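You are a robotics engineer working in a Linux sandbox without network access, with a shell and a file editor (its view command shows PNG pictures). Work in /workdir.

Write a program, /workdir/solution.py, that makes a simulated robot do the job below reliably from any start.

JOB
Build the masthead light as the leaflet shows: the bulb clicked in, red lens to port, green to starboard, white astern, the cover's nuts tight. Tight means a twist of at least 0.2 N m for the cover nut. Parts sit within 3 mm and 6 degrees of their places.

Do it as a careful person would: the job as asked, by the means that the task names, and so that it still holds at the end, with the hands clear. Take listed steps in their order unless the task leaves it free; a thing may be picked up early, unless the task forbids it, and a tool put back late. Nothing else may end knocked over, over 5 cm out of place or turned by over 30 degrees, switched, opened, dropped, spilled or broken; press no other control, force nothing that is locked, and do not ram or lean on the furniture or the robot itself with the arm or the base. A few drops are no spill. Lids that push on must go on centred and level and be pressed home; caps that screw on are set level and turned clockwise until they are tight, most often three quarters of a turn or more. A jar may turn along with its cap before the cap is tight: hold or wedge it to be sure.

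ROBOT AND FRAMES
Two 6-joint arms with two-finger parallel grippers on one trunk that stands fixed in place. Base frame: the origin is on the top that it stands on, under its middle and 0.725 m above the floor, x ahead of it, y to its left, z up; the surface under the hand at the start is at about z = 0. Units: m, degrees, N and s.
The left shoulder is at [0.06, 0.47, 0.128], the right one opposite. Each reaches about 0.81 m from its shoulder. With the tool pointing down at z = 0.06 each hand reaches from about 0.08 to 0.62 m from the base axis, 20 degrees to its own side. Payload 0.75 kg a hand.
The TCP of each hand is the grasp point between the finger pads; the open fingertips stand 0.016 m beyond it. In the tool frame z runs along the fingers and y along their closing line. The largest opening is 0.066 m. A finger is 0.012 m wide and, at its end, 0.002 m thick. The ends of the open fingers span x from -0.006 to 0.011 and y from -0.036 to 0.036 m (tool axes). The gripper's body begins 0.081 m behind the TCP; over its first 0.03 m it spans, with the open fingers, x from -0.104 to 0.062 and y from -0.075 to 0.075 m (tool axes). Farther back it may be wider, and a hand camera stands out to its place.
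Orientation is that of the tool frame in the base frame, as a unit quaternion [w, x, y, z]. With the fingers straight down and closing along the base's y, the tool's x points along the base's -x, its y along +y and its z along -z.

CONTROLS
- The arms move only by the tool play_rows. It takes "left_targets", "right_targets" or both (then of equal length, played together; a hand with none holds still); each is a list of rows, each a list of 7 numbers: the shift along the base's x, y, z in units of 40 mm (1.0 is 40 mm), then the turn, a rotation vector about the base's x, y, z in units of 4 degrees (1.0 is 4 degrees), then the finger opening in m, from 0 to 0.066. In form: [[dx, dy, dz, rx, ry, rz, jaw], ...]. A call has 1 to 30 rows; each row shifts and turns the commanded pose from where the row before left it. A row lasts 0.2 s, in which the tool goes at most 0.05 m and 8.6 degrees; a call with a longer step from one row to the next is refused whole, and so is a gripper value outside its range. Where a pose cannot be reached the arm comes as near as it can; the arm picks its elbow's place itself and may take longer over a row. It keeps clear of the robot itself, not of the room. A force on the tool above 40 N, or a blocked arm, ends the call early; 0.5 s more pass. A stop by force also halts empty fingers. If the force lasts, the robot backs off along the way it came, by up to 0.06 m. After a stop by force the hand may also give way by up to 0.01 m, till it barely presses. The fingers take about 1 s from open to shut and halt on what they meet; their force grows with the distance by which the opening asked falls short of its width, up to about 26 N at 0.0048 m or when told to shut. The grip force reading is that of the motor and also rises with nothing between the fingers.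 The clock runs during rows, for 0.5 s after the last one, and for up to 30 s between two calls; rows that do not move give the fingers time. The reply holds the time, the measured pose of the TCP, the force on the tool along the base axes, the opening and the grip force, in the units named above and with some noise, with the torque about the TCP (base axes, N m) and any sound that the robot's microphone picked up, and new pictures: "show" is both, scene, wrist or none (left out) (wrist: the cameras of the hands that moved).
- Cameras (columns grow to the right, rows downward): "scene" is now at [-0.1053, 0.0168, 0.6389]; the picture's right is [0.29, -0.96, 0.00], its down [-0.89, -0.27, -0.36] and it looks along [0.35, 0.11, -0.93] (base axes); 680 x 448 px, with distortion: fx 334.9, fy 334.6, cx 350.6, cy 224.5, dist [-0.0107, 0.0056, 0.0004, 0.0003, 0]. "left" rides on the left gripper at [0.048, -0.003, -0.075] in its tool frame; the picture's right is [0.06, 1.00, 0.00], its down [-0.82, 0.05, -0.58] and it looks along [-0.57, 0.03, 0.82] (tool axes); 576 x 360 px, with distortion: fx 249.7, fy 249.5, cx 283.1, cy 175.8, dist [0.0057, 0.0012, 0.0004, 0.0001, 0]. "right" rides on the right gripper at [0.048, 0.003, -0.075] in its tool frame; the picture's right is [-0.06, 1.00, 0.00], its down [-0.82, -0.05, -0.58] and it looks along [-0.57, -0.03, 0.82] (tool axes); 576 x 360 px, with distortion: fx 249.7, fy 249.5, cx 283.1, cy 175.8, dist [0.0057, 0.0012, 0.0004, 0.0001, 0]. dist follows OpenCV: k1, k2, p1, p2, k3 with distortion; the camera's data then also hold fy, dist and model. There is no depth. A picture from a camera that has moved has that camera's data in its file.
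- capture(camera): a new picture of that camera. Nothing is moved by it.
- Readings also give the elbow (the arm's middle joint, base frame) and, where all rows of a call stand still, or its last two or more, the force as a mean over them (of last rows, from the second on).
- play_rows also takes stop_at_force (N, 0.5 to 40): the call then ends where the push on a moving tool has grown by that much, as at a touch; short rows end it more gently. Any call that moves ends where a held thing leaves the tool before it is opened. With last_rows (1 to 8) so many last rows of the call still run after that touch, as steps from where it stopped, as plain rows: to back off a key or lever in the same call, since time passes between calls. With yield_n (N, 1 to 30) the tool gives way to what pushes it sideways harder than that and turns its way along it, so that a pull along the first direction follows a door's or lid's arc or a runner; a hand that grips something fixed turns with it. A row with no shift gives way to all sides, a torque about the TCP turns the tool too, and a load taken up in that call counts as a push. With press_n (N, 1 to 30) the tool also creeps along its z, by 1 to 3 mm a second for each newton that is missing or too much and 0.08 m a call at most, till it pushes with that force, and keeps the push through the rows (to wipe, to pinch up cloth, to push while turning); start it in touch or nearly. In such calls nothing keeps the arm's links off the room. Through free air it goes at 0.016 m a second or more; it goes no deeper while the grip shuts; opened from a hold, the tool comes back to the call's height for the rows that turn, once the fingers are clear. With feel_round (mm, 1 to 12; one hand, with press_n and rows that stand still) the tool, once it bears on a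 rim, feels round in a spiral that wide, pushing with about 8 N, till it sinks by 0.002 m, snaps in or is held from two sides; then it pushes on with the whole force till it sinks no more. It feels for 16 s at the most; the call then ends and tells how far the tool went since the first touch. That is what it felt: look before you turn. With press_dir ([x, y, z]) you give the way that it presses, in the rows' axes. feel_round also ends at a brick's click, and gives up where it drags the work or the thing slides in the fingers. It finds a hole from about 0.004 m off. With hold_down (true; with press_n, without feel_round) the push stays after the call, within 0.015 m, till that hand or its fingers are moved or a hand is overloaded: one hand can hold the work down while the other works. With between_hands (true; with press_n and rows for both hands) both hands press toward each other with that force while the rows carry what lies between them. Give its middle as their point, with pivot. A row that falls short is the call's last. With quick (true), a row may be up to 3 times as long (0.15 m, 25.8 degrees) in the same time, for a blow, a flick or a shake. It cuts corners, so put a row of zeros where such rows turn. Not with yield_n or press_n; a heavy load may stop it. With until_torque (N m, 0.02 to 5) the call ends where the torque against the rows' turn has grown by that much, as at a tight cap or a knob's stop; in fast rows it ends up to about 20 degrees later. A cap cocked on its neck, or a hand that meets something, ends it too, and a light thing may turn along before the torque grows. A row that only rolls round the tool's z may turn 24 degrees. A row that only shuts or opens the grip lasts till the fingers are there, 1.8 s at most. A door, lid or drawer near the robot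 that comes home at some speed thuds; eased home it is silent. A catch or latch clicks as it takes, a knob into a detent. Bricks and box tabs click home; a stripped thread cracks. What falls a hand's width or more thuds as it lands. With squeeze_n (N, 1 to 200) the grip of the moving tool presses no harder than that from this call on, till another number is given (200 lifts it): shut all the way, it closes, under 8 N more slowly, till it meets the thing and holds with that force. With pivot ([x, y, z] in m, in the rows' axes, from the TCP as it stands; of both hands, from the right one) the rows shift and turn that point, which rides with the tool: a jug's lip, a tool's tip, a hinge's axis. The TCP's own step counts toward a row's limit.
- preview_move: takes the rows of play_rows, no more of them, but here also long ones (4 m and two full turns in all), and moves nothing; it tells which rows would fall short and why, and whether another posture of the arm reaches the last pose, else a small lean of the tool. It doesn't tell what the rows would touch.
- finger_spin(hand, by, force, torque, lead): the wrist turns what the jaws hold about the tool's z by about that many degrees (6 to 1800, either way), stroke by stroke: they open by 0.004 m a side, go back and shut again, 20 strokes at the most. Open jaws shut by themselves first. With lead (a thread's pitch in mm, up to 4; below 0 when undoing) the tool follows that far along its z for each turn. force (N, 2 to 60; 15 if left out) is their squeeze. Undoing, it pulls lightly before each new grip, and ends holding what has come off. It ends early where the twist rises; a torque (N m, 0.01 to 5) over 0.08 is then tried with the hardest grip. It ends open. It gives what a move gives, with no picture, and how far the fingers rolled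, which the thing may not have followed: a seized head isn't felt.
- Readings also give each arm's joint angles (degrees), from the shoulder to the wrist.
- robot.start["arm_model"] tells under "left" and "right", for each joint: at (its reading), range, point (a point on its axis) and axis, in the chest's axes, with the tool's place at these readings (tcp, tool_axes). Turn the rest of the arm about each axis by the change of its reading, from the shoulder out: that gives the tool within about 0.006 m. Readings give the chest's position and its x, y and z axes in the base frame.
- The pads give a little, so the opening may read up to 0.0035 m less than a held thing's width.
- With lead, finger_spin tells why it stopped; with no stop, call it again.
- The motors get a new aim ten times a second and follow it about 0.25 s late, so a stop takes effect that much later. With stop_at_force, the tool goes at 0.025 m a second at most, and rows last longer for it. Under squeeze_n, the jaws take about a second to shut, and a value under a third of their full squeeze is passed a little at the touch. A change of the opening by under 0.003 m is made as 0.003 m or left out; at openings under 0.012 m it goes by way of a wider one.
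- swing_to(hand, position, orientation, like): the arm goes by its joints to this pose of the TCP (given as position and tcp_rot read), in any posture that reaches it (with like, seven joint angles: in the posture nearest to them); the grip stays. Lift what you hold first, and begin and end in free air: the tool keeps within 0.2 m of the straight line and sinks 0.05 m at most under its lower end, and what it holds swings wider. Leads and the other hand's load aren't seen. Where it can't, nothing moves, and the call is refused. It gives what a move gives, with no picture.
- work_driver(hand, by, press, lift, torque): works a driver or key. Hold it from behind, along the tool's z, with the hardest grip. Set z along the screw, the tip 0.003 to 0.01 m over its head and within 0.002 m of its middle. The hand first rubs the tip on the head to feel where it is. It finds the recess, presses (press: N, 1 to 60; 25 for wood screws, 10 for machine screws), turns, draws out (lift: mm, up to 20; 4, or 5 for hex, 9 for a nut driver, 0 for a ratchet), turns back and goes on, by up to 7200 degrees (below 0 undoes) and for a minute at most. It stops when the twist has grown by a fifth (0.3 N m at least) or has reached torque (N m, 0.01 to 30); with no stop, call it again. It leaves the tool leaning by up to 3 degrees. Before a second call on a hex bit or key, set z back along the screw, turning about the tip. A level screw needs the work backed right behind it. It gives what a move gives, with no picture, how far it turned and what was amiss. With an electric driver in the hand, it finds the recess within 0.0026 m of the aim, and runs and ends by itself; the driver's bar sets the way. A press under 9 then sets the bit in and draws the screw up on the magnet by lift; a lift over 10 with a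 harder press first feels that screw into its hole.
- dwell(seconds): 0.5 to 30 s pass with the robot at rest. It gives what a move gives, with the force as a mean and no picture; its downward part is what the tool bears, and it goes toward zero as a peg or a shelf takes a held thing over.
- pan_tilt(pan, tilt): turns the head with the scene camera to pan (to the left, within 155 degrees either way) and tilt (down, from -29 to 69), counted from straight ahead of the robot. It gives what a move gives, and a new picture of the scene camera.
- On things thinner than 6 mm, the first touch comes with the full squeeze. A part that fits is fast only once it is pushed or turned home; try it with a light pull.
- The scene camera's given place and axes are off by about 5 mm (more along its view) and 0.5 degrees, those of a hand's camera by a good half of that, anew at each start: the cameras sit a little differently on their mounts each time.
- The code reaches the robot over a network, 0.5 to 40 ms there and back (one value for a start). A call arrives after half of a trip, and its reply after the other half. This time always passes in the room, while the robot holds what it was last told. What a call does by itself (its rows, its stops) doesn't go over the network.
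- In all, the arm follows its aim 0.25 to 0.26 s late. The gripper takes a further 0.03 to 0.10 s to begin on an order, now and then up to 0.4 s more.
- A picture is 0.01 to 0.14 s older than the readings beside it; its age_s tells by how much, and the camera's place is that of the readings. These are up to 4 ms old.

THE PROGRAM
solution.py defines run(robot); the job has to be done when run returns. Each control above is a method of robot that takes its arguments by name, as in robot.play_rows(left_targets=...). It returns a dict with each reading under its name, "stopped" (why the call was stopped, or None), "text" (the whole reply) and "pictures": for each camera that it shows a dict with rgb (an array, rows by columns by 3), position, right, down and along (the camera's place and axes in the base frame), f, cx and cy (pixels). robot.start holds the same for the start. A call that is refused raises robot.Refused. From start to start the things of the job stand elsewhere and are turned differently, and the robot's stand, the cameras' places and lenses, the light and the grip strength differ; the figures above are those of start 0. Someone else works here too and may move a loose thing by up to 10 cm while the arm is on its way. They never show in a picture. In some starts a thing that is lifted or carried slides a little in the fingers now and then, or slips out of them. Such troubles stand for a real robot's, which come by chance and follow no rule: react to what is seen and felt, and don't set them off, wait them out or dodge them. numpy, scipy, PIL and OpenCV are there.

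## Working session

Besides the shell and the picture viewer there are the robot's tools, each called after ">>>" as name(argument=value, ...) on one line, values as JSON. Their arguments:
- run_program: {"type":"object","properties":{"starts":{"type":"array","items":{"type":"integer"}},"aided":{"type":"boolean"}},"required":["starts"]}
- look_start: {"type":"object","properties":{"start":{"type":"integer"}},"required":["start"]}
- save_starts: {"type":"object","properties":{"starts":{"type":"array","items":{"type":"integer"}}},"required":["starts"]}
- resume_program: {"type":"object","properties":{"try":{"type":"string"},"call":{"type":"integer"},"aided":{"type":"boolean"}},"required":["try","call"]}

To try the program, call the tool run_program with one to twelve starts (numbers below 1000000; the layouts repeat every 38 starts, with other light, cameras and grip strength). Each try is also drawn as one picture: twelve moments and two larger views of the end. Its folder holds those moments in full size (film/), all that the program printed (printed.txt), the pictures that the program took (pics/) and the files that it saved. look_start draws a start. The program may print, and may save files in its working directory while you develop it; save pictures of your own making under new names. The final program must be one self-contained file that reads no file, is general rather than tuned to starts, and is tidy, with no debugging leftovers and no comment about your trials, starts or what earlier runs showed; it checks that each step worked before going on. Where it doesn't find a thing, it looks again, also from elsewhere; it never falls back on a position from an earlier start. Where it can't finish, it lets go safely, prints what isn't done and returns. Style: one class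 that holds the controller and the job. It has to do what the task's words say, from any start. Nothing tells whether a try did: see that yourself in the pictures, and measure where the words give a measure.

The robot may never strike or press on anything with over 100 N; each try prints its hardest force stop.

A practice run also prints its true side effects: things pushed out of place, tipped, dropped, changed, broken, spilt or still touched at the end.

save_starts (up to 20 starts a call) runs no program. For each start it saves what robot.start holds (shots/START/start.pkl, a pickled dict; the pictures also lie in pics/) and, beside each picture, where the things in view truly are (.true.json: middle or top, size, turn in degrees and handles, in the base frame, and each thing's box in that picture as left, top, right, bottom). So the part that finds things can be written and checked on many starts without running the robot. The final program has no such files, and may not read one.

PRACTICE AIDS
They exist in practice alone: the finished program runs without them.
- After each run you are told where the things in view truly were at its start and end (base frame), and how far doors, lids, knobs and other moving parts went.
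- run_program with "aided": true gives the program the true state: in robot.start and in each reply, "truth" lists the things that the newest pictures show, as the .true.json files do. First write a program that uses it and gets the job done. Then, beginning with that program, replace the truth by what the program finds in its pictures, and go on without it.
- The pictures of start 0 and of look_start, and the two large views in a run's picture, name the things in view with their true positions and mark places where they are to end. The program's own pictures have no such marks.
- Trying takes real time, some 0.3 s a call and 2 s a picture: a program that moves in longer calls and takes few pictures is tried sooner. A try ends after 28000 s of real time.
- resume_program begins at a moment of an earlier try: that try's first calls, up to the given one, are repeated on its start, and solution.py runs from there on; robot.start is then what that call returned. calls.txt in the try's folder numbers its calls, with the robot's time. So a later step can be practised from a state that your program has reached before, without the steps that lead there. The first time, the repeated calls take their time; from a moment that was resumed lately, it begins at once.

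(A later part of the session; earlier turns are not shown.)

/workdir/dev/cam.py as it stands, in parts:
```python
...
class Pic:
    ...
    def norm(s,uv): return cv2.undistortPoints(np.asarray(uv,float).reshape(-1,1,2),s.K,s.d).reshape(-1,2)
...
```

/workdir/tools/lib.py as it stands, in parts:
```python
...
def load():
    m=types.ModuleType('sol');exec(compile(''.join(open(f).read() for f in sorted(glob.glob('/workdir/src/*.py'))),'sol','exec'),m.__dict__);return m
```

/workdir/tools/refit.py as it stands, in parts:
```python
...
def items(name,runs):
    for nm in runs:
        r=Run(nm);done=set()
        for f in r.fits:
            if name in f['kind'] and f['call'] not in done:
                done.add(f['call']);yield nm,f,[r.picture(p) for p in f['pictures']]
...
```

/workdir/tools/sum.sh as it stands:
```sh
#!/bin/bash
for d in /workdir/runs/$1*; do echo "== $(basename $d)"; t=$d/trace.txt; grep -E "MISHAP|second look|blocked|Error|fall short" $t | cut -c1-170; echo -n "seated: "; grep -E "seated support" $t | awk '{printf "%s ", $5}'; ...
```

>>> run_program(starts=[63,64,65,67,68,69,70,71], aided=true)

```text
start 63: the program ran to its end; ended at 1319 s after 915 calls; force stops 0; side effects: none; picture: runs/033_start63/film.png
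truly, at the start (base frame, m): red lens middle [0.218, 0.448, 0.025], turned -162.0 degrees; green lens middle [0.382, 0.514, 0.025], turned -111.0 degrees; white lens middle [0.304, 0.314, 0.025], turned 36.0 degrees; light cover middle [0.33, -0.176, 0.01], turned 173.0 degrees; led bulb middle [0.128, 0.183, 0.022], turned -113.0 degrees; cover nut middle [0.161, 0.067, 0.012], turned 46.0 degrees; cover nut middle [0.25, -0.044, 0.012], turned -142.0 degrees; cover nut middle [0.096, 0.075, 0.012], turned -164.0 degrees; liner cup middle [0.248, -0.42, 0.033], turned -90.0 degrees; catch pot middle [0.328, -0.58, 0.043], turned -90.0 degrees; bulb block middle [0.378, 0.42, 0.007], turned -90.0 degrees; leaflet middle [0.595, -0.62, 0.133], turned -90.0 degrees; leaflet middle [0.528, 0.172, 0.133], turned -88.0 degrees; rim seal middle [0.248, -0.78, 0.007], turned -90.0 degrees
truly, at the end (base frame, m): red lens middle [0.348, 0.128, 0.075], turned 56.0 degrees; white lens middle [0.297, 0.1, 0.075], turned 180.0 degrees; light cover middle [0.328, 0.101, 0.11], turned -90.0 degrees; cover nut middle [0.312, 0.061, 0.118], turned -35.0 degrees; cover nut middle [0.312, 0.139, 0.118], turned 140.0 degrees; cover nut middle [0.371, 0.1, 0.118], turned 143.0 degrees; liner cup middle [0.248, -0.42, 0.033], turned -90.0 degrees; catch pot middle [0.328, -0.58, 0.043], turned -90.0 degrees; bulb block middle [0.378, 0.42, 0.007], turned -90.0 degrees; leaflet middle [0.595, -0.62, 0.133], turned -90.0 degrees; leaflet middle [0.528, 0.172, 0.133], turned -88.0 degrees; rim seal middle [0.248, -0.78, 0.007], turned -90.0 degrees; pot lid middle [0.413, -0.78, 0.017], turned -90.0 degrees
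The masthead light is built.

start 64: the program ran to its end; ended at 1352 s after 959 calls; force stops 0; side effects: none; picture: runs/033_start64/film.png
truly, at the start (base frame, m): red lens middle [0.437, 0.309, 0.025], turned 135.0 degrees; green lens middle [0.283, 0.377, 0.025], turned 93.0 degrees; white lens middle [0.213, 0.191, 0.025], turned -147.0 degrees; light cover middle [0.345, -0.199, 0.01], turned 2.0 degrees; led bulb middle [0.337, 0.223, 0.022], turned -139.0 degrees; cover nut middle [0.402, -0.068, 0.012], turned -147.0 degrees; cover nut middle [0.264, -0.059, 0.012], turned 97.0 degrees; cover nut middle [0.174, -0.004, 0.012], turned -46.0 degrees; liner cup middle [0.248, -0.42, 0.033], turned -90.0 degrees; bulb block middle [0.378, 0.42, 0.007], turned -90.0 degrees; catch pot middle [0.328, -0.58, 0.043], turned -90.0 degrees; leaflet middle [0.595, -0.62, 0.133], turned -90.0 degrees; rim seal middle [0.248, -0.78, 0.007], turned -90.0 degrees
truly, at the end (base frame, m): red lens middle [0.348, 0.129, 0.075], turned 56.0 degrees; white lens middle [0.295, 0.101, 0.075], turned 180.0 degrees; light cover middle [0.328, 0.1, 0.11], turned -90.0 degrees; cover nut middle [0.312, 0.139, 0.118], turned -6.0 degrees; cover nut middle [0.312, 0.061, 0.118], turned -173.0 degrees; cover nut middle [0.371, 0.1, 0.118], turned 66.0 degrees; liner cup middle [0.248, -0.42, 0.033], turned -90.0 degrees; catch pot middle [0.328, -0.58, 0.043], turned -90.0 degrees; bulb block middle [0.378, 0.42, 0.007], turned -90.0 degrees; leaflet middle [0.595, -0.62, 0.133], turned -90.0 degrees; rim seal middle [0.248, -0.78, 0.007], turned -90.0 degrees; pot lid middle [0.413, -0.78, 0.017], turned -90.0 degrees
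The masthead light is built.

start 65: the program ran to its end; ended at 1433 s after 1011 calls; force stops 0; side effects: none; picture: runs/033_start65/film.png
truly, at the start (base frame, m): red lens middle [0.356, 0.285, 0.025], turned -157.0 degrees; green lens middle [0.42, 0.331, 0.025], turned 160.0 degrees; white lens middle [0.361, 0.221, 0.025], turned 89.0 degrees; light cover middle [0.383, -0.217, 0.01], turned 109.0 degrees; led bulb middle [0.47, 0.297, 0.022], turned -5.0 degrees; cover nut middle [0.443, -0.035, 0.012], turned 128.0 degrees; cover nut middle [0.117, -0.15, 0.012], turned 126.0 degrees; cover nut middle [0.373, -0.035, 0.012], turned 33.0 degrees; liner cup middle [0.298, -0.42, 0.033], turned -90.0 degrees; bulb block middle [0.428, 0.42, 0.007], turned -90.0 degrees; catch pot middle [0.378, -0.58, 0.043], turned -90.0 degrees; leaflet middle [0.643, 0.158, 0.133], turned -88.0 degrees; leaflet middle [0.645, -0.62, 0.133], turned -90.0 degrees; rim seal middle [0.298, -0.78, 0.007], turned -90.0 degrees
truly, at the end (base frame, m): red lens middle [0.397, 0.129, 0.075], turned 57.0 degrees; white lens middle [0.346, 0.1, 0.075], turned -180.0 degrees; light cover middle [0.378, 0.1, 0.11], turned -90.0 degrees; cover nut middle [0.362, 0.139, 0.118], turned 85.0 degrees; cover nut middle [0.421, 0.1, 0.118], turned 55.0 degrees; cover nut middle [0.362, 0.061, 0.118], turned -64.0 degrees; liner cup middle [0.298, -0.42, 0.033], turned -90.0 degrees; catch pot middle [0.378, -0.58, 0.043], turned -90.0 degrees; bulb block middle [0.428, 0.42, 0.007], turned -90.0 degrees; rim seal middle [0.298, -0.78, 0.007], turned -90.0 degrees; leaflet middle [0.645, -0.62, 0.133], turned -90.0 degrees; pot lid middle [0.463,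 -0.78, 0.017], turned -90.0 degrees
Trying to fit the cover: the cover is not where it was seen.
The masthead light is built.

start 67: the program ran to its end; ended at 1525 s after 1099 calls; force stops 0; side effects: none; picture: runs/033_start67/film.png
truly, at the start (base frame, m): red lens middle [0.1, 0.248, 0.025], turned -2.0 degrees; green lens middle [0.375, 0.201, 0.025], turned -126.0 degrees; white lens middle [0.237, 0.297, 0.025], turned 101.0 degrees; light cover middle [0.145, 0.084, 0.01], turned -145.0 degrees; led bulb middle [0.473, 0.441, 0.022], turned 52.0 degrees; cover nut middle [0.291, -0.219, 0.012], turned 18.0 degrees; cover nut middle [0.185, -0.202, 0.012], turned -164.0 degrees; cover nut middle [0.34, -0.169, 0.012], turned -135.0 degrees; liner cup middle [0.248, -0.47, 0.033], turned -90.0 degrees; bulb block middle [0.378, 0.37, 0.007], turned -90.0 degrees; catch pot middle [0.328, -0.63, 0.043], turned -90.0 degrees; leaflet middle [0.595, -0.67, 0.133], turned -90.0 degrees
truly, at the end (base frame, m): red lens middle [0.348, 0.079, 0.075], turned 56.0 degrees; white lens middle [0.296, 0.049, 0.075], turned -180.0 degrees; light cover middle [0.329, 0.049, 0.11], turned -90.0 degrees; cover nut middle [0.312, 0.011, 0.118], turned -33.0 degrees; cover nut middle [0.371, 0.05, 0.118], turned 119.0 degrees; cover nut middle [0.312, 0.089, 0.118], turned 173.0 degrees; liner cup middle [0.248, -0.47, 0.033], turned -90.0 degrees; bulb block middle [0.378, 0.37, 0.007], turned -90.0 degrees; catch pot middle [0.328, -0.63, 0.043], turned -90.0 degrees; leaflet middle [0.595, -0.67, 0.133], turned -90.0 degrees
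The masthead light is built.

start 68: the program ran to its end; ended at 1417 s after 1009 calls; force stops 0; side effects: none; picture: runs/033_start68/film.png
truly, at the start (base frame, m): red lens middle [0.238, 0.258, 0.025], turned -75.0 degrees; green lens middle [0.401, 0.203, 0.025], turned 32.0 degrees; white lens middle [0.438, -0.094, 0.025], turned -14.0 degrees; light cover middle [0.376, -0.244, 0.01], turned 83.0 degrees; led bulb middle [0.328, 0.166, 0.022], turned 36.0 degrees; cover nut middle [0.236, -0.105, 0.012], turned -44.0 degrees; cover nut middle [0.172, 0.121, 0.012], turned -171.0 degrees; cover nut middle [0.18, -0.031, 0.012], turned 166.0 degrees; bulb block middle [0.378, 0.37, 0.007], turned -90.0 degrees; leaflet middle [0.589, 0.131, 0.133], turned -91.0 degrees
truly, at the end (base frame, m): white lens middle [0.297, 0.049, 0.075], turned 180.0 degrees; light cover middle [0.328, 0.049, 0.11], turned -90.0 degrees; cover nut middle [0.312, 0.089, 0.118], turned -121.0 degrees; cover nut middle [0.312, 0.011, 0.118], turned 106.0 degrees; cover nut middle [0.37, 0.05, 0.118], turned 91.0 degrees; liner cup middle [0.248, -0.47, 0.033], turned -90.0 degrees; bulb block middle [0.378, 0.37, 0.007], turned -90.0 degrees; catch pot middle [0.328, -0.63, 0.043], turned -90.0 degrees; leaflet middle [0.595, -0.67, 0.133], turned -90.0 degrees
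The masthead light is built.

start 69: the program ran to its end; ended at 1409 s after 1000 calls; force stops 0; side effects: none; picture: runs/033_start69/film.png
truly, at the start (base frame, m): red lens middle [0.252, 0.431, 0.025], turned -39.0 degrees; green lens middle [0.385, 0.45, 0.025], turned -5.0 degrees; white lens middle [0.332, 0.283, 0.025], turned -79.0 degrees; light cover middle [0.317, -0.155, 0.01], turned 79.0 degrees; led bulb middle [0.147, 0.045, 0.022], turned 145.0 degrees; cover nut middle [0.294, 0.219, 0.012], turned 38.0 degrees; cover nut middle [0.363, 0.219, 0.012], turned -121.0 degrees; cover nut middle [0.215, -0.179, 0.012], turned 31.0 degrees; liner cup middle [0.248, -0.47, 0.033], turned -90.0 degrees; catch pot middle [0.328, -0.63, 0.043], turned -90.0 degrees; bulb block middle [0.378, 0.37, 0.007], turned -90.0 degrees; leaflet middle [0.595, -0.67, 0.133], turned -90.0 degrees
truly, at the end (base frame, m): white lens middle [0.297, 0.049, 0.075], turned 180.0 degrees; light cover middle [0.328, 0.051, 0.11], turned -90.0 degrees; cover nut middle [0.37, 0.05, 0.118], turned -82.0 degrees; cover nut middle [0.312, 0.089, 0.118], turned 119.0 degrees; cover nut middle [0.312, 0.011, 0.118], turned -26.0 degrees; liner cup middle [0.248, -0.47, 0.033], turned -90.0 degrees; bulb block middle [0.378, 0.37, 0.007], turned -90.0 degrees; catch pot middle [0.328, -0.63, 0.043], turned -90.0 degrees; leaflet middle [0.595, -0.67, 0.133], turned -90.0 degrees
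Trying to fit the nut: the nut is not where it was seen.
The masthead light is built.

start 70: the program ran to its end; ended at 1352 s after 958 calls; force stops 0; side effects: none; picture: runs/033_start70/film.png
truly, at the start (base frame, m): red lens middle [0.202, 0.274, 0.025], turned -145.0 degrees; green lens middle [0.524, 0.476, 0.025], turned 158.0 degrees; white lens middle [0.091, 0.101, 0.025], turned -62.0 degrees; light cover middle [0.381, -0.104, 0.01], turned -96.0 degrees; led bulb middle [0.455, 0.506, 0.022], turned -102.0 degrees; cover nut middle [0.224, -0.087, 0.012], turned -85.0 degrees; cover nut middle [0.266, -0.045, 0.012], turned 2.0 degrees; cover nut middle [0.261, -0.175, 0.012], turned -103.0 degrees; bulb block middle [0.378, 0.42, 0.007], turned -90.0 degrees; liner cup middle [0.248, -0.42, 0.033], turned -90.0 degrees; catch pot middle [0.328, -0.58, 0.043], turned -90.0 degrees; leaflet middle [0.596, 0.146, 0.133], turned -90.0 degrees; leaflet middle [0.595, -0.62, 0.133], turned -90.0 degrees; rim seal middle [0.248, -0.78, 0.007], turned -90.0 degrees
truly, at the end (base frame, m): white lens middle [0.296, 0.098, 0.075], turned -180.0 degrees; light cover middle [0.328, 0.099, 0.11], turned -90.0 degrees; cover nut middle [0.312, 0.061, 0.118], turned -168.0 degrees; cover nut middle [0.37, 0.1, 0.118], turned -28.0 degrees; cover nut middle [0.312, 0.139, 0.118], turned -146.0 degrees; liner cup middle [0.248, -0.42, 0.033], turned -90.0 degrees; catch pot middle [0.328, -0.58, 0.043], turned -90.0 degrees; bulb block middle [0.378, 0.42, 0.007], turned -90.0 degrees; leaflet middle [0.595, -0.62, 0.133], turned -90.0 degrees; rim seal middle [0.248, -0.78, 0.007], turned -90.0 degrees; pot lid middle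 [0.413, -0.78, 0.017], turned -90.0 degrees
The masthead light is built.

start 71: the program ran to its end; ended at 1325 s after 936 calls; force stops 0; side effects: none; picture: runs/033_start71/film.png
truly, at the start (base frame, m): red lens middle [0.208, 0.095, 0.025], turned -84.0 degrees; green lens middle [0.252, 0.431, 0.025], turned 145.0 degrees; white lens middle [0.408, 0.189, 0.025], turned 30.0 degrees; light cover middle [0.39, -0.276, 0.01], turned 141.0 degrees; led bulb middle [0.449, 0.321, 0.022], turned -9.0 degrees; cover nut middle [0.131, 0.03, 0.012], turned 3.0 degrees; cover nut middle [0.269, 0.196, 0.012], turned -142.0 degrees; cover nut middle [0.434, -0.041, 0.012], turned 89.0 degrees; liner cup middle [0.248, -0.47, 0.033], turned -90.0 degrees; bulb block middle [0.378, 0.37, 0.007], turned -90.0 degrees; catch pot middle [0.328, -0.63, 0.043], turned -90.0 degrees; leaflet middle [0.595, -0.67, 0.133], turned -90.0 degrees
truly, at the end (base frame, m): white lens middle [0.295, 0.051, 0.075], turned 177.0 degrees; light cover middle [0.327, 0.049, 0.11], turned -90.0 degrees; cover nut middle [0.37, 0.05, 0.118], turned -75.0 degrees; cover nut middle [0.312, 0.011, 0.118], turned 75.0 degrees; cover nut middle [0.312, 0.089, 0.118], turned 35.0 degrees; liner cup middle [0.248, -0.47, 0.033], turned -90.0 degrees; bulb block middle [0.378, 0.37, 0.007], turned -90.0 degrees; catch pot middle [0.328, -0.63, 0.043], turned -90.0 degrees; leaflet middle [0.595, -0.67, 0.133], turned -90.0 degrees
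Trying to fit the nut: the nut is not where it was seen.
The masthead light is built.
```

```bash
cd /workdir; tools/sum.sh 033 | grep -v "fall short"; grep -h -E "twist|tight " runs/033_start71/trace.txt | cut -c1-150
```

```text
== 033_start63
seated: 0.59 0.69 0.87 0.66 0.84 0.88 0.91 0.94  tight: 2 2 2 2 2 2  entries: 8  legs: 10  min inspect: 0.60 white lens 0.61 red lens 
== 033_start64
seated: 0.53 0.71 0.80 0.59 0.86 0.91 0.84 0.87  tight: 2 2 2 2 2 2  entries: 8  legs: 10  min inspect: 0.58 green lens 0.58 green lens 
== 033_start65
 107   150 second look 0.37 0.56 [-0.54 -0.4   3.14 -0.48  0.72  0.84]
 305   442 MISHAP the cover is not where it was seen []
seated: 0.46 0.61 0.81 0.55 0.83 0.81 0.83 0.84  tight: 2 2 2 2 2 2  entries: 8  legs: 11  min inspect: 0.06 cover 0.58 white lens 
== 033_start67
seated: 0.67 0.71 0.86 0.59 0.91 0.88 0.89 0.96  tight: 2 2 2 2 2 2  entries: 9  legs: 11  min inspect: 0.54 white lens 0.59 white lens 
== 033_start68
seated: 0.51 0.67 0.84 0.56 0.92 0.83 0.86 0.92  tight: 2 2 2 2 2 2  entries: 12  legs: 11  min inspect: 0.60 bulb 0.62 white lens 
== 033_start69
 107   155 second look 0.32 0.53 [-0.28  0.9   3.39  0.87 -0.05  1.24]
 421   581 MISHAP the nut is not where it was seen []
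seated: 0.45 0.66 0.72 0.58 0.86 0.83 0.82 0.87  tight: 2 2 2 2 2 2  entries: 10  legs: 10  min inspect: 0.00 nut 0.45 bulb 
== 033_start70
seated: 0.54 0.74 0.86 0.69 0.84 0.93 0.91 0.92  tight: 2 2 2 2 2 2  entries: 9  legs: 11  min inspect: 0.57 bulb 0.62 cover 
== 033_start71
 114   158 second look 0.40 0.58 [-0.73 -0.51  3.11 -0.4   0.89  1.26]
 601   885 MISHAP the nut is not where it was seen []
seated: 0.47 0.67 0.77 0.57 0.87 0.78 0.75 0.88  tight: 2 2 2 2 2 2  entries: 9  legs: 10  min inspect: 0.26 nut 0.55 bulb 
 757  1135   twist 1 -10 [-0.64  1.   23.35] 32.9 ): the torque grew by the amount
 768  1148   twist 2 -8 [ 0.18 -0.1  21.24] 33.0 ): the torque grew by the amount
 773  1152 tight 2 T [371, 50, 118] y-73.0 t0 foot 0.107
 790  1172   twist 1 -4 [-0.37  1.08 23.68] 32.9 : the torque grew by the amount 
 801  1185   twist 2 -3 [ 0.01  0.28 20.88] 33.0 : the torque grew by the amount 
 807  1190 tight 2 T [312, 11, 118] y76.0 t0 foot 0.107
 823  1206   twist 1 12 [-0.1  -0.02 21.69] 32.5 : the torque grew by the amount 
 831  1214   twist 2 11 [-0.31  0.08 22.86] 32.9 : the torque grew by the amount 
 836  1218 tight 2 T [312, 89, 118] y35.0 t0 foot 0.107
 852  1237   twist 1 -11 [-0.02  0.3  23.24] 32.8 ): the torque grew by the amount
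 861  1249   twist 2 -11 [-0.03  0.51 23.21] 33.3 ): the torque grew by the amount
 866  1253 tight 2 T [370, 50, 118] y-75.0 t0 foot 0.107
 890  1278   twist 1 -3 [ 0.03 -0.01 23.11] 33.0 : the torque grew by the amount 
 900  1288   twist 2 11 [-2.11  2.75 22.24] 32.7 : the torque grew by the amount 
 905  1292 tight 2 T [312, 11, 118] y75.0 t0 foot 0.107
 919  1306   twist 1 12 [-0.39 -0.02 22.51] 33.1 : the torque grew by the amount 
 927  1315   twist 2 12 [-0.39 -0.02 22.71] 33.2 : the torque grew by the amount 
 932  1318 tight 2 T [312, 89, 118] y35.0 t0 foot 0.107
```

View /workdir/runs/033_start71/film.png

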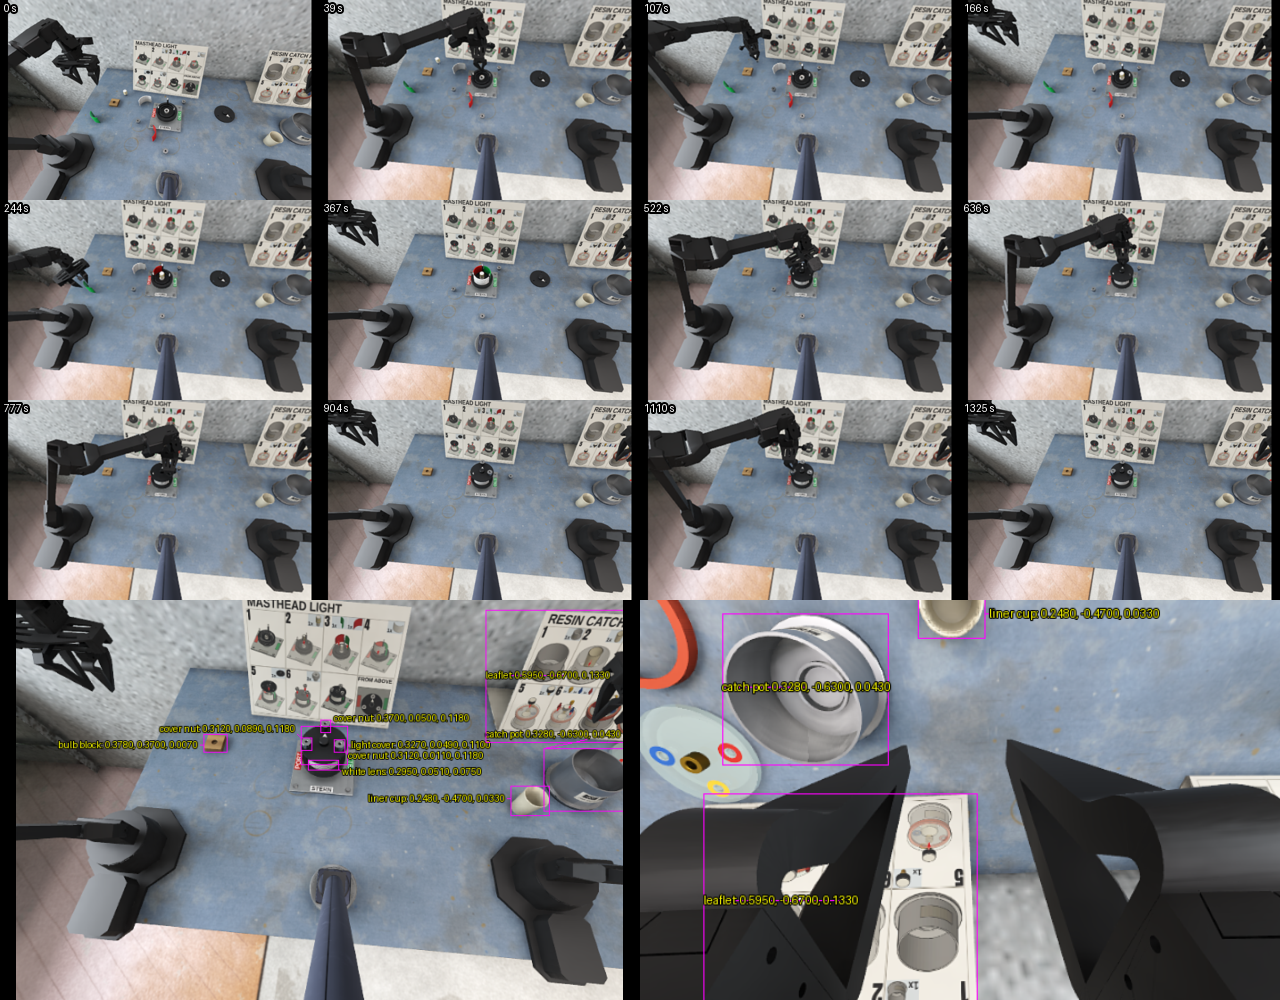

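```bash
cd /workdir && cat > tools/final.py <<'E'
"""final.py NNN...: last true place of each part against its nominal place"""
import sys,glob,pickle,numpy as np
nom={'led bulb':(0,0,72,None),'red lens':(19.7,29.4,75,56.25),'green lens':(19.7,-29.4,75,-56.25),'white lens':(-32,0,75,180),'light cover':(0,0,110.5,-90)}
for n in sys.argv[1:]:
  for f in sorted(glob.glob(f'/workdir/runs/{n}*/dbg.pkl')):
    d=pickle.load(open(f,'rb'));L=d['light'][:2,3]*1e3
    base=np.array([278+50*round((L[0]-278)/50),50*round(L[1]/50),0]);last={}
    for i,(a,k,r) in enumerate(d['log']):
        for t in r.get('truth',[]): last[t['name']]=(i,t)
    out=[]
    for k,v in nom.items():
        i,t=last[k];e=np.array(t['centre'])*1e3-base-v[:3]
        out.append('%s %.1f y%+.0f t%d @%d'%(k.split()[k[0]=='l'],np.linalg.norm(e),0 if v[3] is None else (t['yaw']-v[3]+180)%360-180,t['tilt'],i))
    print(f.split('/')[3],len(d['log']),' | '.join(out))
E
python tools/final.py 028 032 033
```

```text
028_start14 1018 bulb 0.0 y+0 t0 @515 | red 0.5 y-1 t0 @515 | green 0.5 y-1 t0 @681 | white 1.0 y+0 t0 @1017 | cover 1.1 y+0 t0 @1017
028_start18 1056 bulb 0.0 y+0 t0 @476 | red 0.7 y-0 t0 @476 | green 0.9 y-1 t0 @476 | white 1.0 y-1 t0 @1055 | cover 1.5 y+0 t0 @1055
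028_start19 988 bulb 0.0 y+0 t0 @371 | red 1.4 y-1 t0 @608 | green 1.6 y-1 t0 @601 | white 1.0 y+0 t0 @987 | cover 1.5 y+0 t0 @987
028_start21 948 bulb 0.0 y+0 t0 @437 | red 0.5 y-0 t0 @947 | green 1.4 y+0 t0 @947 | white 1.4 y+0 t0 @947 | cover 1.5 y+0 t0 @947
028_start37 1185 bulb 0.0 y+0 t0 @420 | red 1.4 y-1 t0 @685 | green 0.7 y+0 t0 @720 | white 1.0 y+0 t0 @1184 | cover 1.5 y+0 t0 @1184
028_start8 1099 bulb 0.0 y+0 t0 @404 | red 0.5 y-1 t0 @1021 | green 0.5 y-2 t0 @404 | white 0.0 y-1 t0 @1098 | cover 0.5 y-1 t0 @1098
028_start9 947 bulb 0.0 y+0 t0 @414 | red 1.4 y-1 t0 @651 | green 1.4 y+0 t0 @946 | white 2.0 y+0 t0 @946 | cover 1.1 y+0 t0 @946
032_start12 1027 bulb 0.0 y+0 t0 @407 | red 1.4 y-1 t0 @1026 | green 0.7 y-1 t0 @651 | white 1.0 y+0 t0 @1026 | cover 1.1 y+0 t0 @1026
032_start20 934 bulb 0.0 y+0 t0 @382 | red 0.5 y-0 t0 @867 | green 0.8 y+0 t0 @646 | white 2.0 y+0 t0 @933 | cover 1.5 y+0 t0 @933
032_start22 838 bulb 0.0 y+0 t0 @323 | red 1.4 y-1 t0 @323 | green 1.4 y+0 t0 @323 | white 1.0 y+0 t0 @837 | cover 1.1 y+0 t0 @837
032_start23 1041 bulb 0.0 y+0 t0 @550 | red 0.8 y+1 t0 @690 | green 1.4 y+1 t0 @732 | white 1.0 y+0 t0 @1040 | cover 1.5 y+0 t0 @1040
032_start24 1114 bulb 0.0 y+0 t0 @759 | red 0.9 y-2 t0 @1113 | green 1.6 y+0 t0 @625 | white 1.0 y+0 t0 @1113 | cover 0.5 y+0 t0 @1113
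032_start34 958 bulb 0.0 y+0 t0 @308 | red 0.9 y-1 t0 @957 | green 0.5 y-2 t0 @637 | white 1.0 y+1 t0 @957 | cover 1.1 y+0 t0 @957
032_start6 1270 bulb 0.0 y+0 t0 @892 | red 1.4 y-0 t0 @1269 | green 0.7 y+0 t0 @1269 | white 1.0 y+0 t0 @1269 | cover 1.1 y+0 t0 @1269
032_start7 1193 bulb 0.0 y+0 t0 @527 | red 1.4 y-1 t0 @745 | green 1.4 y+0 t0 @739 | white 0.0 y+1 t0 @1192 | cover 0.5 y+0 t0 @1192
033_start63 915 bulb 0.0 y+0 t0 @399 | red 1.4 y-0 t0 @914 | green 1.4 y+0 t0 @623 | white 1.0 y+0 t0 @914 | cover 1.1 y+0 t0 @914
033_start64 959 bulb 0.0 y+0 t0 @380 | red 0.5 y-0 t0 @958 | green 0.8 y+0 t0 @599 | white 1.4 y+0 t0 @958 | cover 0.5 y+0 t0 @958
033_start65 1011 bulb 0.0 y+0 t0 @398 | red 0.8 y+1 t0 @1010 | green 1.4 y+0 t0 @673 | white 0.0 y+0 t0 @1010 | cover 0.5 y+0 t0 @1010
033_start67 1099 bulb 0.0 y+0 t0 @331 | red 0.5 y-0 t0 @1098 | green 1.6 y-1 t0 @492 | white 1.0 y+0 t0 @1098 | cover 1.5 y+0 t0 @1098
033_start68 1009 bulb 0.0 y+0 t0 @467 | red 1.4 y-0 t0 @467 | green 1.4 y+0 t0 @692 | white 1.4 y+0 t0 @1008 | cover 1.1 y+0 t0 @1008
033_start69 1000 bulb 0.0 y+0 t0 @410 | red 1.4 y-0 t0 @693 | green 2.1 y+0 t0 @536 | white 1.4 y+0 t0 @999 | cover 1.1 y+0 t0 @999
033_start70 958 bulb 0.0 y+0 t0 @409 | red 0.5 y-0 t0 @409 | green 1.7 y-1 t0 @957 | white 2.0 y+0 t0 @957 | cover 1.1 y+0 t0 @957
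033_start71 936 bulb 0.0 y+0 t0 @381 | red 1.4 y-1 t0 @381 | green 1.6 y+0 t0 @611 | white 1.4 y-3 t0 @935 | cover 1.5 y+0 t0 @935
```

```bash
cd /workdir && python - <<'E'
import pickle,numpy as np
for nm in ('033_start71','033_start65'):
    d=pickle.load(open(f'runs/{nm}/dbg.pkl','rb'));log=d['log']
    for i,(a,k,r) in enumerate(log):
        if k.get('until_torque') and r['stopped']:
            p=np.array(r['left_position']);f=lambda r:min([t for t in r['truth'] if 'nut' in t['name']],key=lambda t:np.linalg.norm(t['centre'][:2]-p[:2]))['yaw']
            b=log[i-1][2]
            print(nm,i+1,k['until_torque'],'tz %.2f -> %.2f'%(b['left_ft_torque'][2],r['left_ft_torque'][2]),'wrist %.0f -> %.0f'%(b['left_joint angles'][6],r['left_joint angles'][6]),'nut',f(b),f(r),r['stopped'][:20],r['stopped'][60:140])
E
```

```text
033_start71 472 0.08 tz 0.05 -> -0.14 wrist 150 -> -83 nut 174.0 -60.0 stopped in row 12 (l  asked; the commanded pose is now the measured one
033_start71 579 0.08 tz 0.01 -> -0.16 wrist 150 -> -92 nut -31.0 91.0 stopped in row 12 (l  asked; the commanded pose is now the measured one
033_start71 729 0.08 tz -0.03 -> -0.26 wrist 150 -> -98 nut -69.0 39.0 stopped in row 13 (l  asked; the commanded pose is now the measured one
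033_start71 757 0.28 tz 0.00 -> -0.03 wrist 15 -> -10 nut -59.0 -73.0 stopped in row 11 (l  asked; the commanded pose is now the measured one
033_start71 768 0.28 tz 0.00 -> -0.02 wrist 15 -> -8 nut -73.0 -73.0 stopped in row 10 (l  asked; the commanded pose is now the measured one
033_start71 790 0.28 tz 0.02 -> -0.10 wrist 15 -> -4 nut 92.0 76.0 stopped in row 8 (le asked; the commanded pose is now the measured one
033_start71 801 0.28 tz -0.01 -> -0.04 wrist 15 -> -3 nut 76.0 76.0 stopped in row 8 (le asked; the commanded pose is now the measured one
033_start71 823 0.28 tz 0.01 -> -0.10 wrist 15 -> 12 nut 39.0 38.0 stopped in row 3 (le asked; the commanded pose is now the measured one
033_start71 831 0.28 tz 0.06 -> -0.08 wrist 15 -> 11 nut 38.0 35.0 stopped in row 3 (le asked; the commanded pose is now the measured one
033_start71 852 0.28 tz 0.00 -> -0.06 wrist 15 -> -11 nut -73.0 -74.0 stopped in row 11 (l  asked; the commanded pose is now the measured one
033_start71 861 0.28 tz -0.02 -> -0.04 wrist 15 -> -11 nut -74.0 -75.0 stopped in row 11 (l  asked; the commanded pose is now the measured one
033_start71 890 0.28 tz -0.02 -> -0.01 wrist 15 -> -3 nut 76.0 75.0 stopped in row 8 (le asked; the commanded pose is now the measured one
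033_start71 900 0.28 tz -0.02 -> -0.15 wrist 15 -> 11 nut 75.0 75.0 stopped in row 4 (le asked; the commanded pose is now the measured one
033_start71 919 0.28 tz 0.02 -> -0.09 wrist 15 -> 12 nut 35.0 35.0 stopped in row 3 (le asked; the commanded pose is now the measured one
033_start71 927 0.28 tz -0.01 -> -0.05 wrist 15 -> 12 nut 35.0 35.0 stopped in row 3 (le asked; the commanded pose is now the measured one
033_start65 532 0.08 tz -0.01 -> -0.10 wrist 153 -> -76 nut -65.0 70.0 stopped in row 12 (l  asked; the commanded pose is now the measured one
033_start65 641 0.08 tz 0.01 -> -0.19 wrist 153 -> -80 nut 179.0 -59.0 stopped in row 12 (l  asked; the commanded pose is now the measured one
033_start65 793 0.08 tz 0.00 -> -0.16 wrist 153 -> -77 nut -36.0 98.0 stopped in row 12 (l  asked; the commanded pose is now the measured one
033_start65 827 0.28 tz -0.01 -> -0.21 wrist 18 -> -3 nut 70.0 57.0 stopped in row 9 (le asked; the commanded pose is now the measured one
033_start65 837 0.28 tz -0.02 -> -0.09 wrist 18 -> -6 nut 57.0 55.0 stopped in row 10 (l  asked; the commanded pose is now the measured one
033_start65 862 0.28 tz -0.06 -> -0.07 wrist 18 -> 6 nut -58.0 -62.0 stopped in row 6 (le asked; the commanded pose is now the measured one
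033_start65 873 0.28 tz -0.01 -> -0.07 wrist 18 -> 5 nut -62.0 -63.0 stopped in row 6 (le asked; the commanded pose is now the measured one
033_start65 896 0.28 tz -0.02 -> -0.20 wrist 18 -> 1 nut 98.0 89.0 stopped in row 8 (le asked; the commanded pose is now the measured one
033_start65 906 0.28 tz -0.02 -> -0.09 wrist 18 -> -1 nut 89.0 88.0 stopped in row 8 (le asked; the commanded pose is now the measured one
033_start65 932 0.28 tz 0.00 -> -0.08 wrist 18 -> -5 nut 55.0 54.0 stopped in row 9 (le asked; the commanded pose is now the measured one
033_start65 942 0.28 tz -0.02 -> -0.27 wrist 18 -> 15 nut 54.0 54.0 stopped in row 3 (le asked; the commanded pose is now the measured one
033_start65 962 0.28 tz 0.00 -> -0.08 wrist 18 -> 2 nut -63.0 -64.0 stopped in row 7 (le asked; the commanded pose is now the measured one
033_start65 972 0.28 tz 0.00 -> -0.14 wrist 18 -> 4 nut -64.0 -64.0 stopped in row 6 (le asked; the commanded pose is now the measured one
033_start65 993 0.28 tz -0.01 -> -0.12 wrist 18 -> -0 nut 88.0 86.0 stopped in row 8 (le asked; the commanded pose is now the measured one
033_start65 1002 0.28 tz 0.02 -> -0.05 wrist 18 -> -3 nut 86.0 85.0 stopped in row 9 (le asked; the commanded pose is now the measured one
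```

>>> run_program(starts=[73,44,57,56,75,45,74,55], aided=true)

```text
start 73: the program ran to its end; ended at 1512 s after 1053 calls; force stops 0; side effects: none; picture: runs/034_start73/film.png
truly, at the start (base frame, m): red lens middle [0.248, 0.195, 0.025], turned -123.0 degrees; green lens middle [0.146, 0.263, 0.025], turned -151.0 degrees; white lens middle [0.265, 0.392, 0.025], turned 1.0 degrees; light cover middle [0.284, -0.214, 0.01], turned -145.0 degrees; led bulb middle [0.431, 0.23, 0.022], turned 67.0 degrees; cover nut middle [0.127, 0.035, 0.012], turned -65.0 degrees; cover nut middle [0.194, -0.019, 0.012], turned -19.0 degrees; cover nut middle [0.418, -0.196, 0.012], turned 152.0 degrees; bulb block middle [0.378, 0.37, 0.007], turned -90.0 degrees; liner cup middle [0.248, -0.47, 0.033], turned -90.0 degrees; catch pot middle [0.328, -0.63, 0.043], turned -90.0 degrees; leaflet middle [0.595, -0.67, 0.133], turned -90.0 degrees
truly, at the end (base frame, m): white lens middle [0.296, 0.049, 0.075], turned -179.0 degrees; light cover middle [0.328, 0.05, 0.11], turned -90.0 degrees; cover nut middle [0.312, 0.089, 0.118], turned -86.0 degrees; cover nut middle [0.371, 0.05, 0.118], turned 102.0 degrees; cover nut middle [0.312, 0.011, 0.118], turned 93.0 degrees; liner cup middle [0.248, -0.47, 0.033], turned -90.0 degrees; bulb block middle [0.378, 0.37, 0.007], turned -90.0 degrees; catch pot middle [0.328, -0.63, 0.043], turned -90.0 degrees; leaflet middle [0.595, -0.67, 0.133], turned -90.0 degrees
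Trying to fit the nut: the nut is not where it was seen.
The masthead light is built.

start 44: the program ran to its end; ended at 1613 s after 1195 calls; force stops 0; side effects: none; picture: runs/034_start44/film.png
truly, at the start (base frame, m): red lens middle [0.133, 0.084, 0.025], turned -174.0 degrees; green lens middle [0.165, 0.268, 0.025], turned -134.0 degrees; white lens middle [0.264, 0.209, 0.025], turned 46.0 degrees; light cover middle [0.395, -0.229, 0.01], turned -139.0 degrees; led bulb middle [0.271, 0.369, 0.022], turned -177.0 degrees; cover nut middle [0.372, -0.09, 0.012], turned 100.0 degrees; cover nut middle [0.278, -0.115, 0.012], turned 46.0 degrees; cover nut middle [0.255, -0.338, 0.012], turned 177.0 degrees; liner cup middle [0.248, -0.47, 0.033], turned -90.0 degrees; bulb block middle [0.295, 0.396, 0.007], turned -53.0 degrees; catch pot middle [0.328, -0.63, 0.043], turned -90.0 degrees; leaflet middle [0.58, 0.115, 0.133], turned -91.0 degrees; leaflet middle [0.595, -0.67, 0.133], turned -90.0 degrees
truly, at the end (base frame, m): white lens middle [0.296, 0.049, 0.075], turned 180.0 degrees; light cover middle [0.328, 0.05, 0.11], turned -90.0 degrees; cover nut middle [0.312, 0.011, 0.118], turned -151.0 degrees; cover nut middle [0.312, 0.089, 0.118], turned -168.0 degrees; cover nut middle [0.37, 0.05, 0.118], turned -35.0 degrees; liner cup middle [0.248, -0.47, 0.033], turned -90.0 degrees; bulb block middle [0.295, 0.396, 0.007], turned -53.0 degrees; catch pot middle [0.328, -0.63, 0.043], turned -90.0 degrees; leaflet middle [0.595, -0.67, 0.133], turned -90.0 degrees
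Trying to fit the nut: the nut is not where it was seen.
The masthead light is built.

start 57: the program ran to its end; ended at 1325 s after 965 calls; force stops 0; side effects: none; picture: runs/034_start57/film.png
truly, at the start (base frame, m): red lens middle [0.179, 0.392, 0.025], turned -177.0 degrees; green lens middle [0.335, 0.246, 0.025], turned 39.0 degrees; white lens middle [0.203, 0.207, 0.025], turned 77.0 degrees; light cover middle [0.129, 0.101, 0.01], turned 104.0 degrees; led bulb middle [0.293, 0.323, 0.022], turned 6.0 degrees; cover nut middle [0.382, 0.134, 0.012], turned -35.0 degrees; cover nut middle [0.164, -0.068, 0.012], turned -143.0 degrees; cover nut middle [0.084, -0.089, 0.012], turned -20.0 degrees; liner cup middle [0.198, -0.42, 0.033], turned -90.0 degrees; catch pot middle [0.278, -0.58, 0.043], turned -90.0 degrees; bulb block middle [0.328, 0.42, 0.007], turned -90.0 degrees; leaflet middle [0.545, -0.62, 0.133], turned -90.0 degrees; leaflet middle [0.542, 0.154, 0.133], turned -90.0 degrees; pot lid middle [0.363, -0.78, 0.017], turned -90.0 degrees; rim seal middle [0.198, -0.78, 0.007], turned -90.0 degrees
truly, at the end (base frame, m): white lens middle [0.247, 0.099, 0.075], turned 180.0 degrees; light cover middle [0.278, 0.1, 0.11], turned -90.0 degrees; cover nut middle [0.262, 0.139, 0.118], turned -167.0 degrees; cover nut middle [0.262, 0.061, 0.118], turned -37.0 degrees; cover nut middle [0.321, 0.1, 0.118], turned 74.0 degrees; liner cup middle [0.198, -0.42, 0.033], turned -90.0 degrees; bulb block middle [0.328, 0.42, 0.007], turned -90.0 degrees; catch pot middle [0.278, -0.58, 0.043], turned -90.0 degrees; leaflet middle [0.545, -0.62, 0.133], turned -90.0 degrees; pot lid middle [0.363, -0.78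, 0.017], turned -90.0 degrees; rim seal middle [0.198, -0.78, 0.007], turned -90.0 degrees; leaflet middle [0.542, 0.154, 0.133], turned -90.0 degrees
Trying to fit the white lens: the white lens cannot be gripped where it is.
The masthead light is built.

start 56: the program ran to its end; ended at 1384 s after 1002 calls; force stops 0; side effects: none; picture: runs/034_start56/film.png
truly, at the start (base frame, m): red lens middle [0.15, 0.153, 0.025], turned -141.0 degrees; green lens middle [0.449, 0.307, 0.025], turned 3.0 degrees; white lens middle [0.059, 0.14, 0.025], turned 3.0 degrees; light cover middle [0.33, -0.197, 0.01], turned 82.0 degrees; led bulb middle [0.259, 0.211, 0.022], turned 48.0 degrees; cover nut middle [0.291, -0.309, 0.012], turned 25.0 degrees; cover nut middle [0.115, 0.087, 0.012], turned 97.0 degrees; cover nut middle [0.135, 0.033, 0.012], turned -66.0 degrees; liner cup middle [0.248, -0.47, 0.033], turned -90.0 degrees; catch pot middle [0.328, -0.63, 0.043], turned -90.0 degrees; bulb block middle [0.378, 0.37, 0.007], turned -90.0 degrees; leaflet middle [0.595, -0.67, 0.133], turned -90.0 degrees
truly, at the end (base frame, m): red lens middle [0.349, 0.079, 0.075], turned 56.0 degrees; white lens middle [0.297, 0.05, 0.075], turned 180.0 degrees; light cover middle [0.328, 0.05, 0.11], turned -90.0 degrees; cover nut middle [0.312, 0.089, 0.118], turned 168.0 degrees; cover nut middle [0.312, 0.011, 0.118], turned -162.0 degrees; cover nut middle [0.371, 0.05, 0.118], turned 48.0 degrees; liner cup middle [0.248, -0.47, 0.033], turned -90.0 degrees; bulb block middle [0.378, 0.37, 0.007], turned -90.0 degrees; catch pot middle [0.328, -0.63, 0.043], turned -90.0 degrees; leaflet middle [0.595, -0.67, 0.133], turned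 -90.0 degrees
Trying to fit the cover: the cover is not where it was seen.
The masthead light is built.

start 75: the program ran to its end; ended at 1517 s after 1092 calls; force stops 0; side effects: none; picture: runs/034_start75/film.png
truly, at the start (base frame, m): red lens middle [0.189, 0.399, 0.025], turned 96.0 degrees; green lens middle [0.362, 0.293, 0.025], turned 158.0 degrees; white lens middle [0.497, 0.085, 0.025], turned 31.0 degrees; light cover middle [0.152, 0.077, 0.01], turned 34.0 degrees; led bulb middle [0.334, 0.196, 0.022], turned 38.0 degrees; cover nut middle [0.417, 0.268, 0.012], turned -20.0 degrees; cover nut middle [0.429, 0.005, 0.012], turned -165.0 degrees; cover nut middle [0.319, -0.091, 0.012], turned -10.0 degrees; liner cup middle [0.298, -0.42, 0.033], turned -90.0 degrees; bulb block middle [0.428, 0.42, 0.007], turned -90.0 degrees; catch pot middle [0.378, -0.58, 0.043], turned -90.0 degrees; leaflet middle [0.645, -0.62, 0.133], turned -90.0 degrees; rim seal middle [0.298, -0.78, 0.007], turned -90.0 degrees; leaflet middle [0.651, 0.159, 0.133], turned -91.0 degrees
truly, at the end (base frame, m): white lens middle [0.346, 0.098, 0.075], turned -180.0 degrees; light cover middle [0.379, 0.1, 0.11], turned -90.0 degrees; cover nut middle [0.421, 0.1, 0.118], turned -131.0 degrees; cover nut middle [0.362, 0.139, 0.118], turned 38.0 degrees; cover nut middle [0.362, 0.061, 0.118], turned -112.0 degrees; liner cup middle [0.298, -0.42, 0.033], turned -90.0 degrees; catch pot middle [0.378, -0.58, 0.043], turned -90.0 degrees; bulb block middle [0.428, 0.42, 0.007], turned -90.0 degrees; rim seal middle [0.298, -0.78, 0.007], turned -90.0 degrees; leaflet middle [0.645, -0.62, 0.133], turned -90.0 degrees; pot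 lid middle [0.463, -0.78, 0.017], turned -90.0 degrees
Trying to fit the cover: the cover has slid in the fingers.
Trying to fit the nut: stopped in row 4 (left hand): the held thing left the tool; the commanded pose is now the measured one.
The masthead light is built.

start 45: the program ran to its end; ended at 1487 s after 1120 calls; force stops 0; side effects: none; picture: runs/034_start45/film.png
truly, at the start (base frame, m): red lens middle [0.204, 0.512, 0.025], turned -22.0 degrees; green lens middle [0.348, 0.296, 0.025], turned 152.0 degrees; white lens middle [0.203, 0.084, 0.025], turned -162.0 degrees; light cover middle [0.291, -0.074, 0.01], turned 3.0 degrees; led bulb middle [0.165, 0.305, 0.022], turned 118.0 degrees; cover nut middle [0.351, 0.194, 0.012], turned -176.0 degrees; cover nut middle [0.518, -0.139, 0.012], turned -16.0 degrees; cover nut middle [0.193, 0.01, 0.012], turned 85.0 degrees; bulb block middle [0.378, 0.42, 0.007], turned -90.0 degrees; liner cup middle [0.248, -0.42, 0.033], turned -90.0 degrees; catch pot middle [0.328, -0.58, 0.043], turned -90.0 degrees; leaflet middle [0.589, 0.142, 0.133], turned -89.0 degrees; leaflet middle [0.595, -0.62, 0.133], turned -90.0 degrees; rim seal middle [0.248, -0.78, 0.007], turned -90.0 degrees
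truly, at the end (base frame, m): white lens middle [0.297, 0.1, 0.075], turned -180.0 degrees; light cover middle [0.329, 0.1, 0.11], turned -90.0 degrees; cover nut middle [0.312, 0.061, 0.118], turned -22.0 degrees; cover nut middle [0.312, 0.139, 0.118], turned -117.0 degrees; cover nut middle [0.371, 0.1, 0.118], turned -113.0 degrees; liner cup middle [0.248, -0.42, 0.033], turned -90.0 degrees; catch pot middle [0.328, -0.58, 0.043], turned -90.0 degrees; bulb block middle [0.378, 0.42, 0.007], turned -90.0 degrees; leaflet middle [0.595, -0.62, 0.133], turned -90.0 degrees; rim seal middle [0.248, -0.78, 0.007], turned -90.0 degrees; pot lid middle [0.413, -0.78, 0.017], turned -90.0 degrees
The masthead light is built.

start 74: the program ran to its end; ended at 659 s after 300 calls; force stops 0; side effects: none; picture: runs/034_start74/film.png
truly, at the start (base frame, m): red lens middle [0.21, 0.027, 0.025], turned -104.0 degrees; green lens middle [0.219, 0.096, 0.025], turned 129.0 degrees; white lens middle [0.362, 0.262, 0.025], turned -48.0 degrees; light cover middle [0.425, -0.191, 0.01], turned 38.0 degrees; led bulb middle [0.396, 0.176, 0.01], turned 0.0 degrees; cover nut middle [0.447, -0.053, 0.012], turned 114.0 degrees; cover nut middle [0.505, 0.006, 0.012], turned 37.0 degrees; cover nut middle [0.141, -0.131, 0.012], turned -102.0 degrees; liner cup middle [0.298, -0.47, 0.033], turned -90.0 degrees; bulb block middle [0.428, 0.37, 0.007], turned -90.0 degrees; catch pot middle [0.378, -0.63, 0.043], turned -90.0 degrees; leaflet middle [0.64, 0.123, 0.133], turned -92.0 degrees
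truly, at the end (base frame, m): red lens middle [0.21, 0.027, 0.025], turned -104.0 degrees; green lens middle [0.219, 0.096, 0.025], turned 129.0 degrees; white lens middle [0.362, 0.262, 0.025], turned -48.0 degrees; light cover middle [0.425, -0.191, 0.01], turned 38.0 degrees; led bulb middle [0.396, 0.176, 0.01], turned 0.0 degrees; cover nut middle [0.447, -0.053, 0.012], turned 114.0 degrees; cover nut middle [0.505, 0.006, 0.012], turned 37.0 degrees; cover nut middle [0.141, -0.131, 0.012], turned -102.0 degrees; liner cup middle [0.298, -0.47, 0.033], turned -90.0 degrees; bulb block middle [0.428, 0.37, 0.007], turned -90.0 degrees; catch pot middle [0.378, -0.63, 0.043], turned -90.0 degrees; leaflet middle [0.645, -0.67, 0.133], turned -90.0 degrees
Trying to fit the bulb: the bulb cannot be gripped where it is.
Trying to fit the bulb: the bulb cannot be gripped where it is.
Trying to fit the bulb: the bulb cannot be gripped where it is.
Trying to fit the bulb: the bulb cannot be gripped where it is.
Trying to fit the bulb: the bulb cannot be gripped where it is.
Trying to fit the bulb: the bulb cannot be gripped where it is.
Stopped: could not fit the bulb. Not done: fit the bulb, fit the red lens, fit the green lens, fit the white lens, fit the cover, fit the nut, fit the nut, fit the nut, tighten a nut, tighten a nut, tighten a nut, tighten a nut, tighten a nut, tighten a nut

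start 55: the program ran to its end; ended at 1355 s after 1000 calls; force stops 0; side effects: none; picture: runs/034_start55/film.png
truly, at the start (base frame, m): red lens middle [0.262, 0.285, 0.025], turned 165.0 degrees; green lens middle [0.467, 0.42, 0.025], turned -84.0 degrees; white lens middle [0.247, 0.168, 0.025], turned -120.0 degrees; light cover middle [0.328, -0.226, 0.01], turned -140.0 degrees; led bulb middle [0.189, -0.005, 0.022], turned 85.0 degrees; cover nut middle [0.429, 0.035, 0.012], turned 41.0 degrees; cover nut middle [0.231, -0.067, 0.012], turned 15.0 degrees; cover nut middle [0.362, -0.081, 0.012], turned 125.0 degrees; bulb block middle [0.378, 0.37, 0.007], turned -90.0 degrees; leaflet middle [0.569, 0.035, 0.133], turned -92.0 degrees
truly, at the end (base frame, m): white lens middle [0.296, 0.05, 0.075], turned -180.0 degrees; light cover middle [0.327, 0.05, 0.11], turned -90.0 degrees; cover nut middle [0.312, 0.011, 0.118], turned 117.0 degrees; cover nut middle [0.371, 0.05, 0.118], turned -52.0 degrees; cover nut middle [0.312, 0.089, 0.118], turned 91.0 degrees; liner cup middle [0.248, -0.47, 0.033], turned -90.0 degrees; bulb block middle [0.378, 0.37, 0.007], turned -90.0 degrees; catch pot middle [0.328, -0.63, 0.043], turned -90.0 degrees; leaflet middle [0.595, -0.67, 0.133], turned -90.0 degrees
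Trying to fit the nut: stopped in row 4 (left hand): the held thing left the tool; the commanded pose is now the measured one.
The masthead light is built.
```

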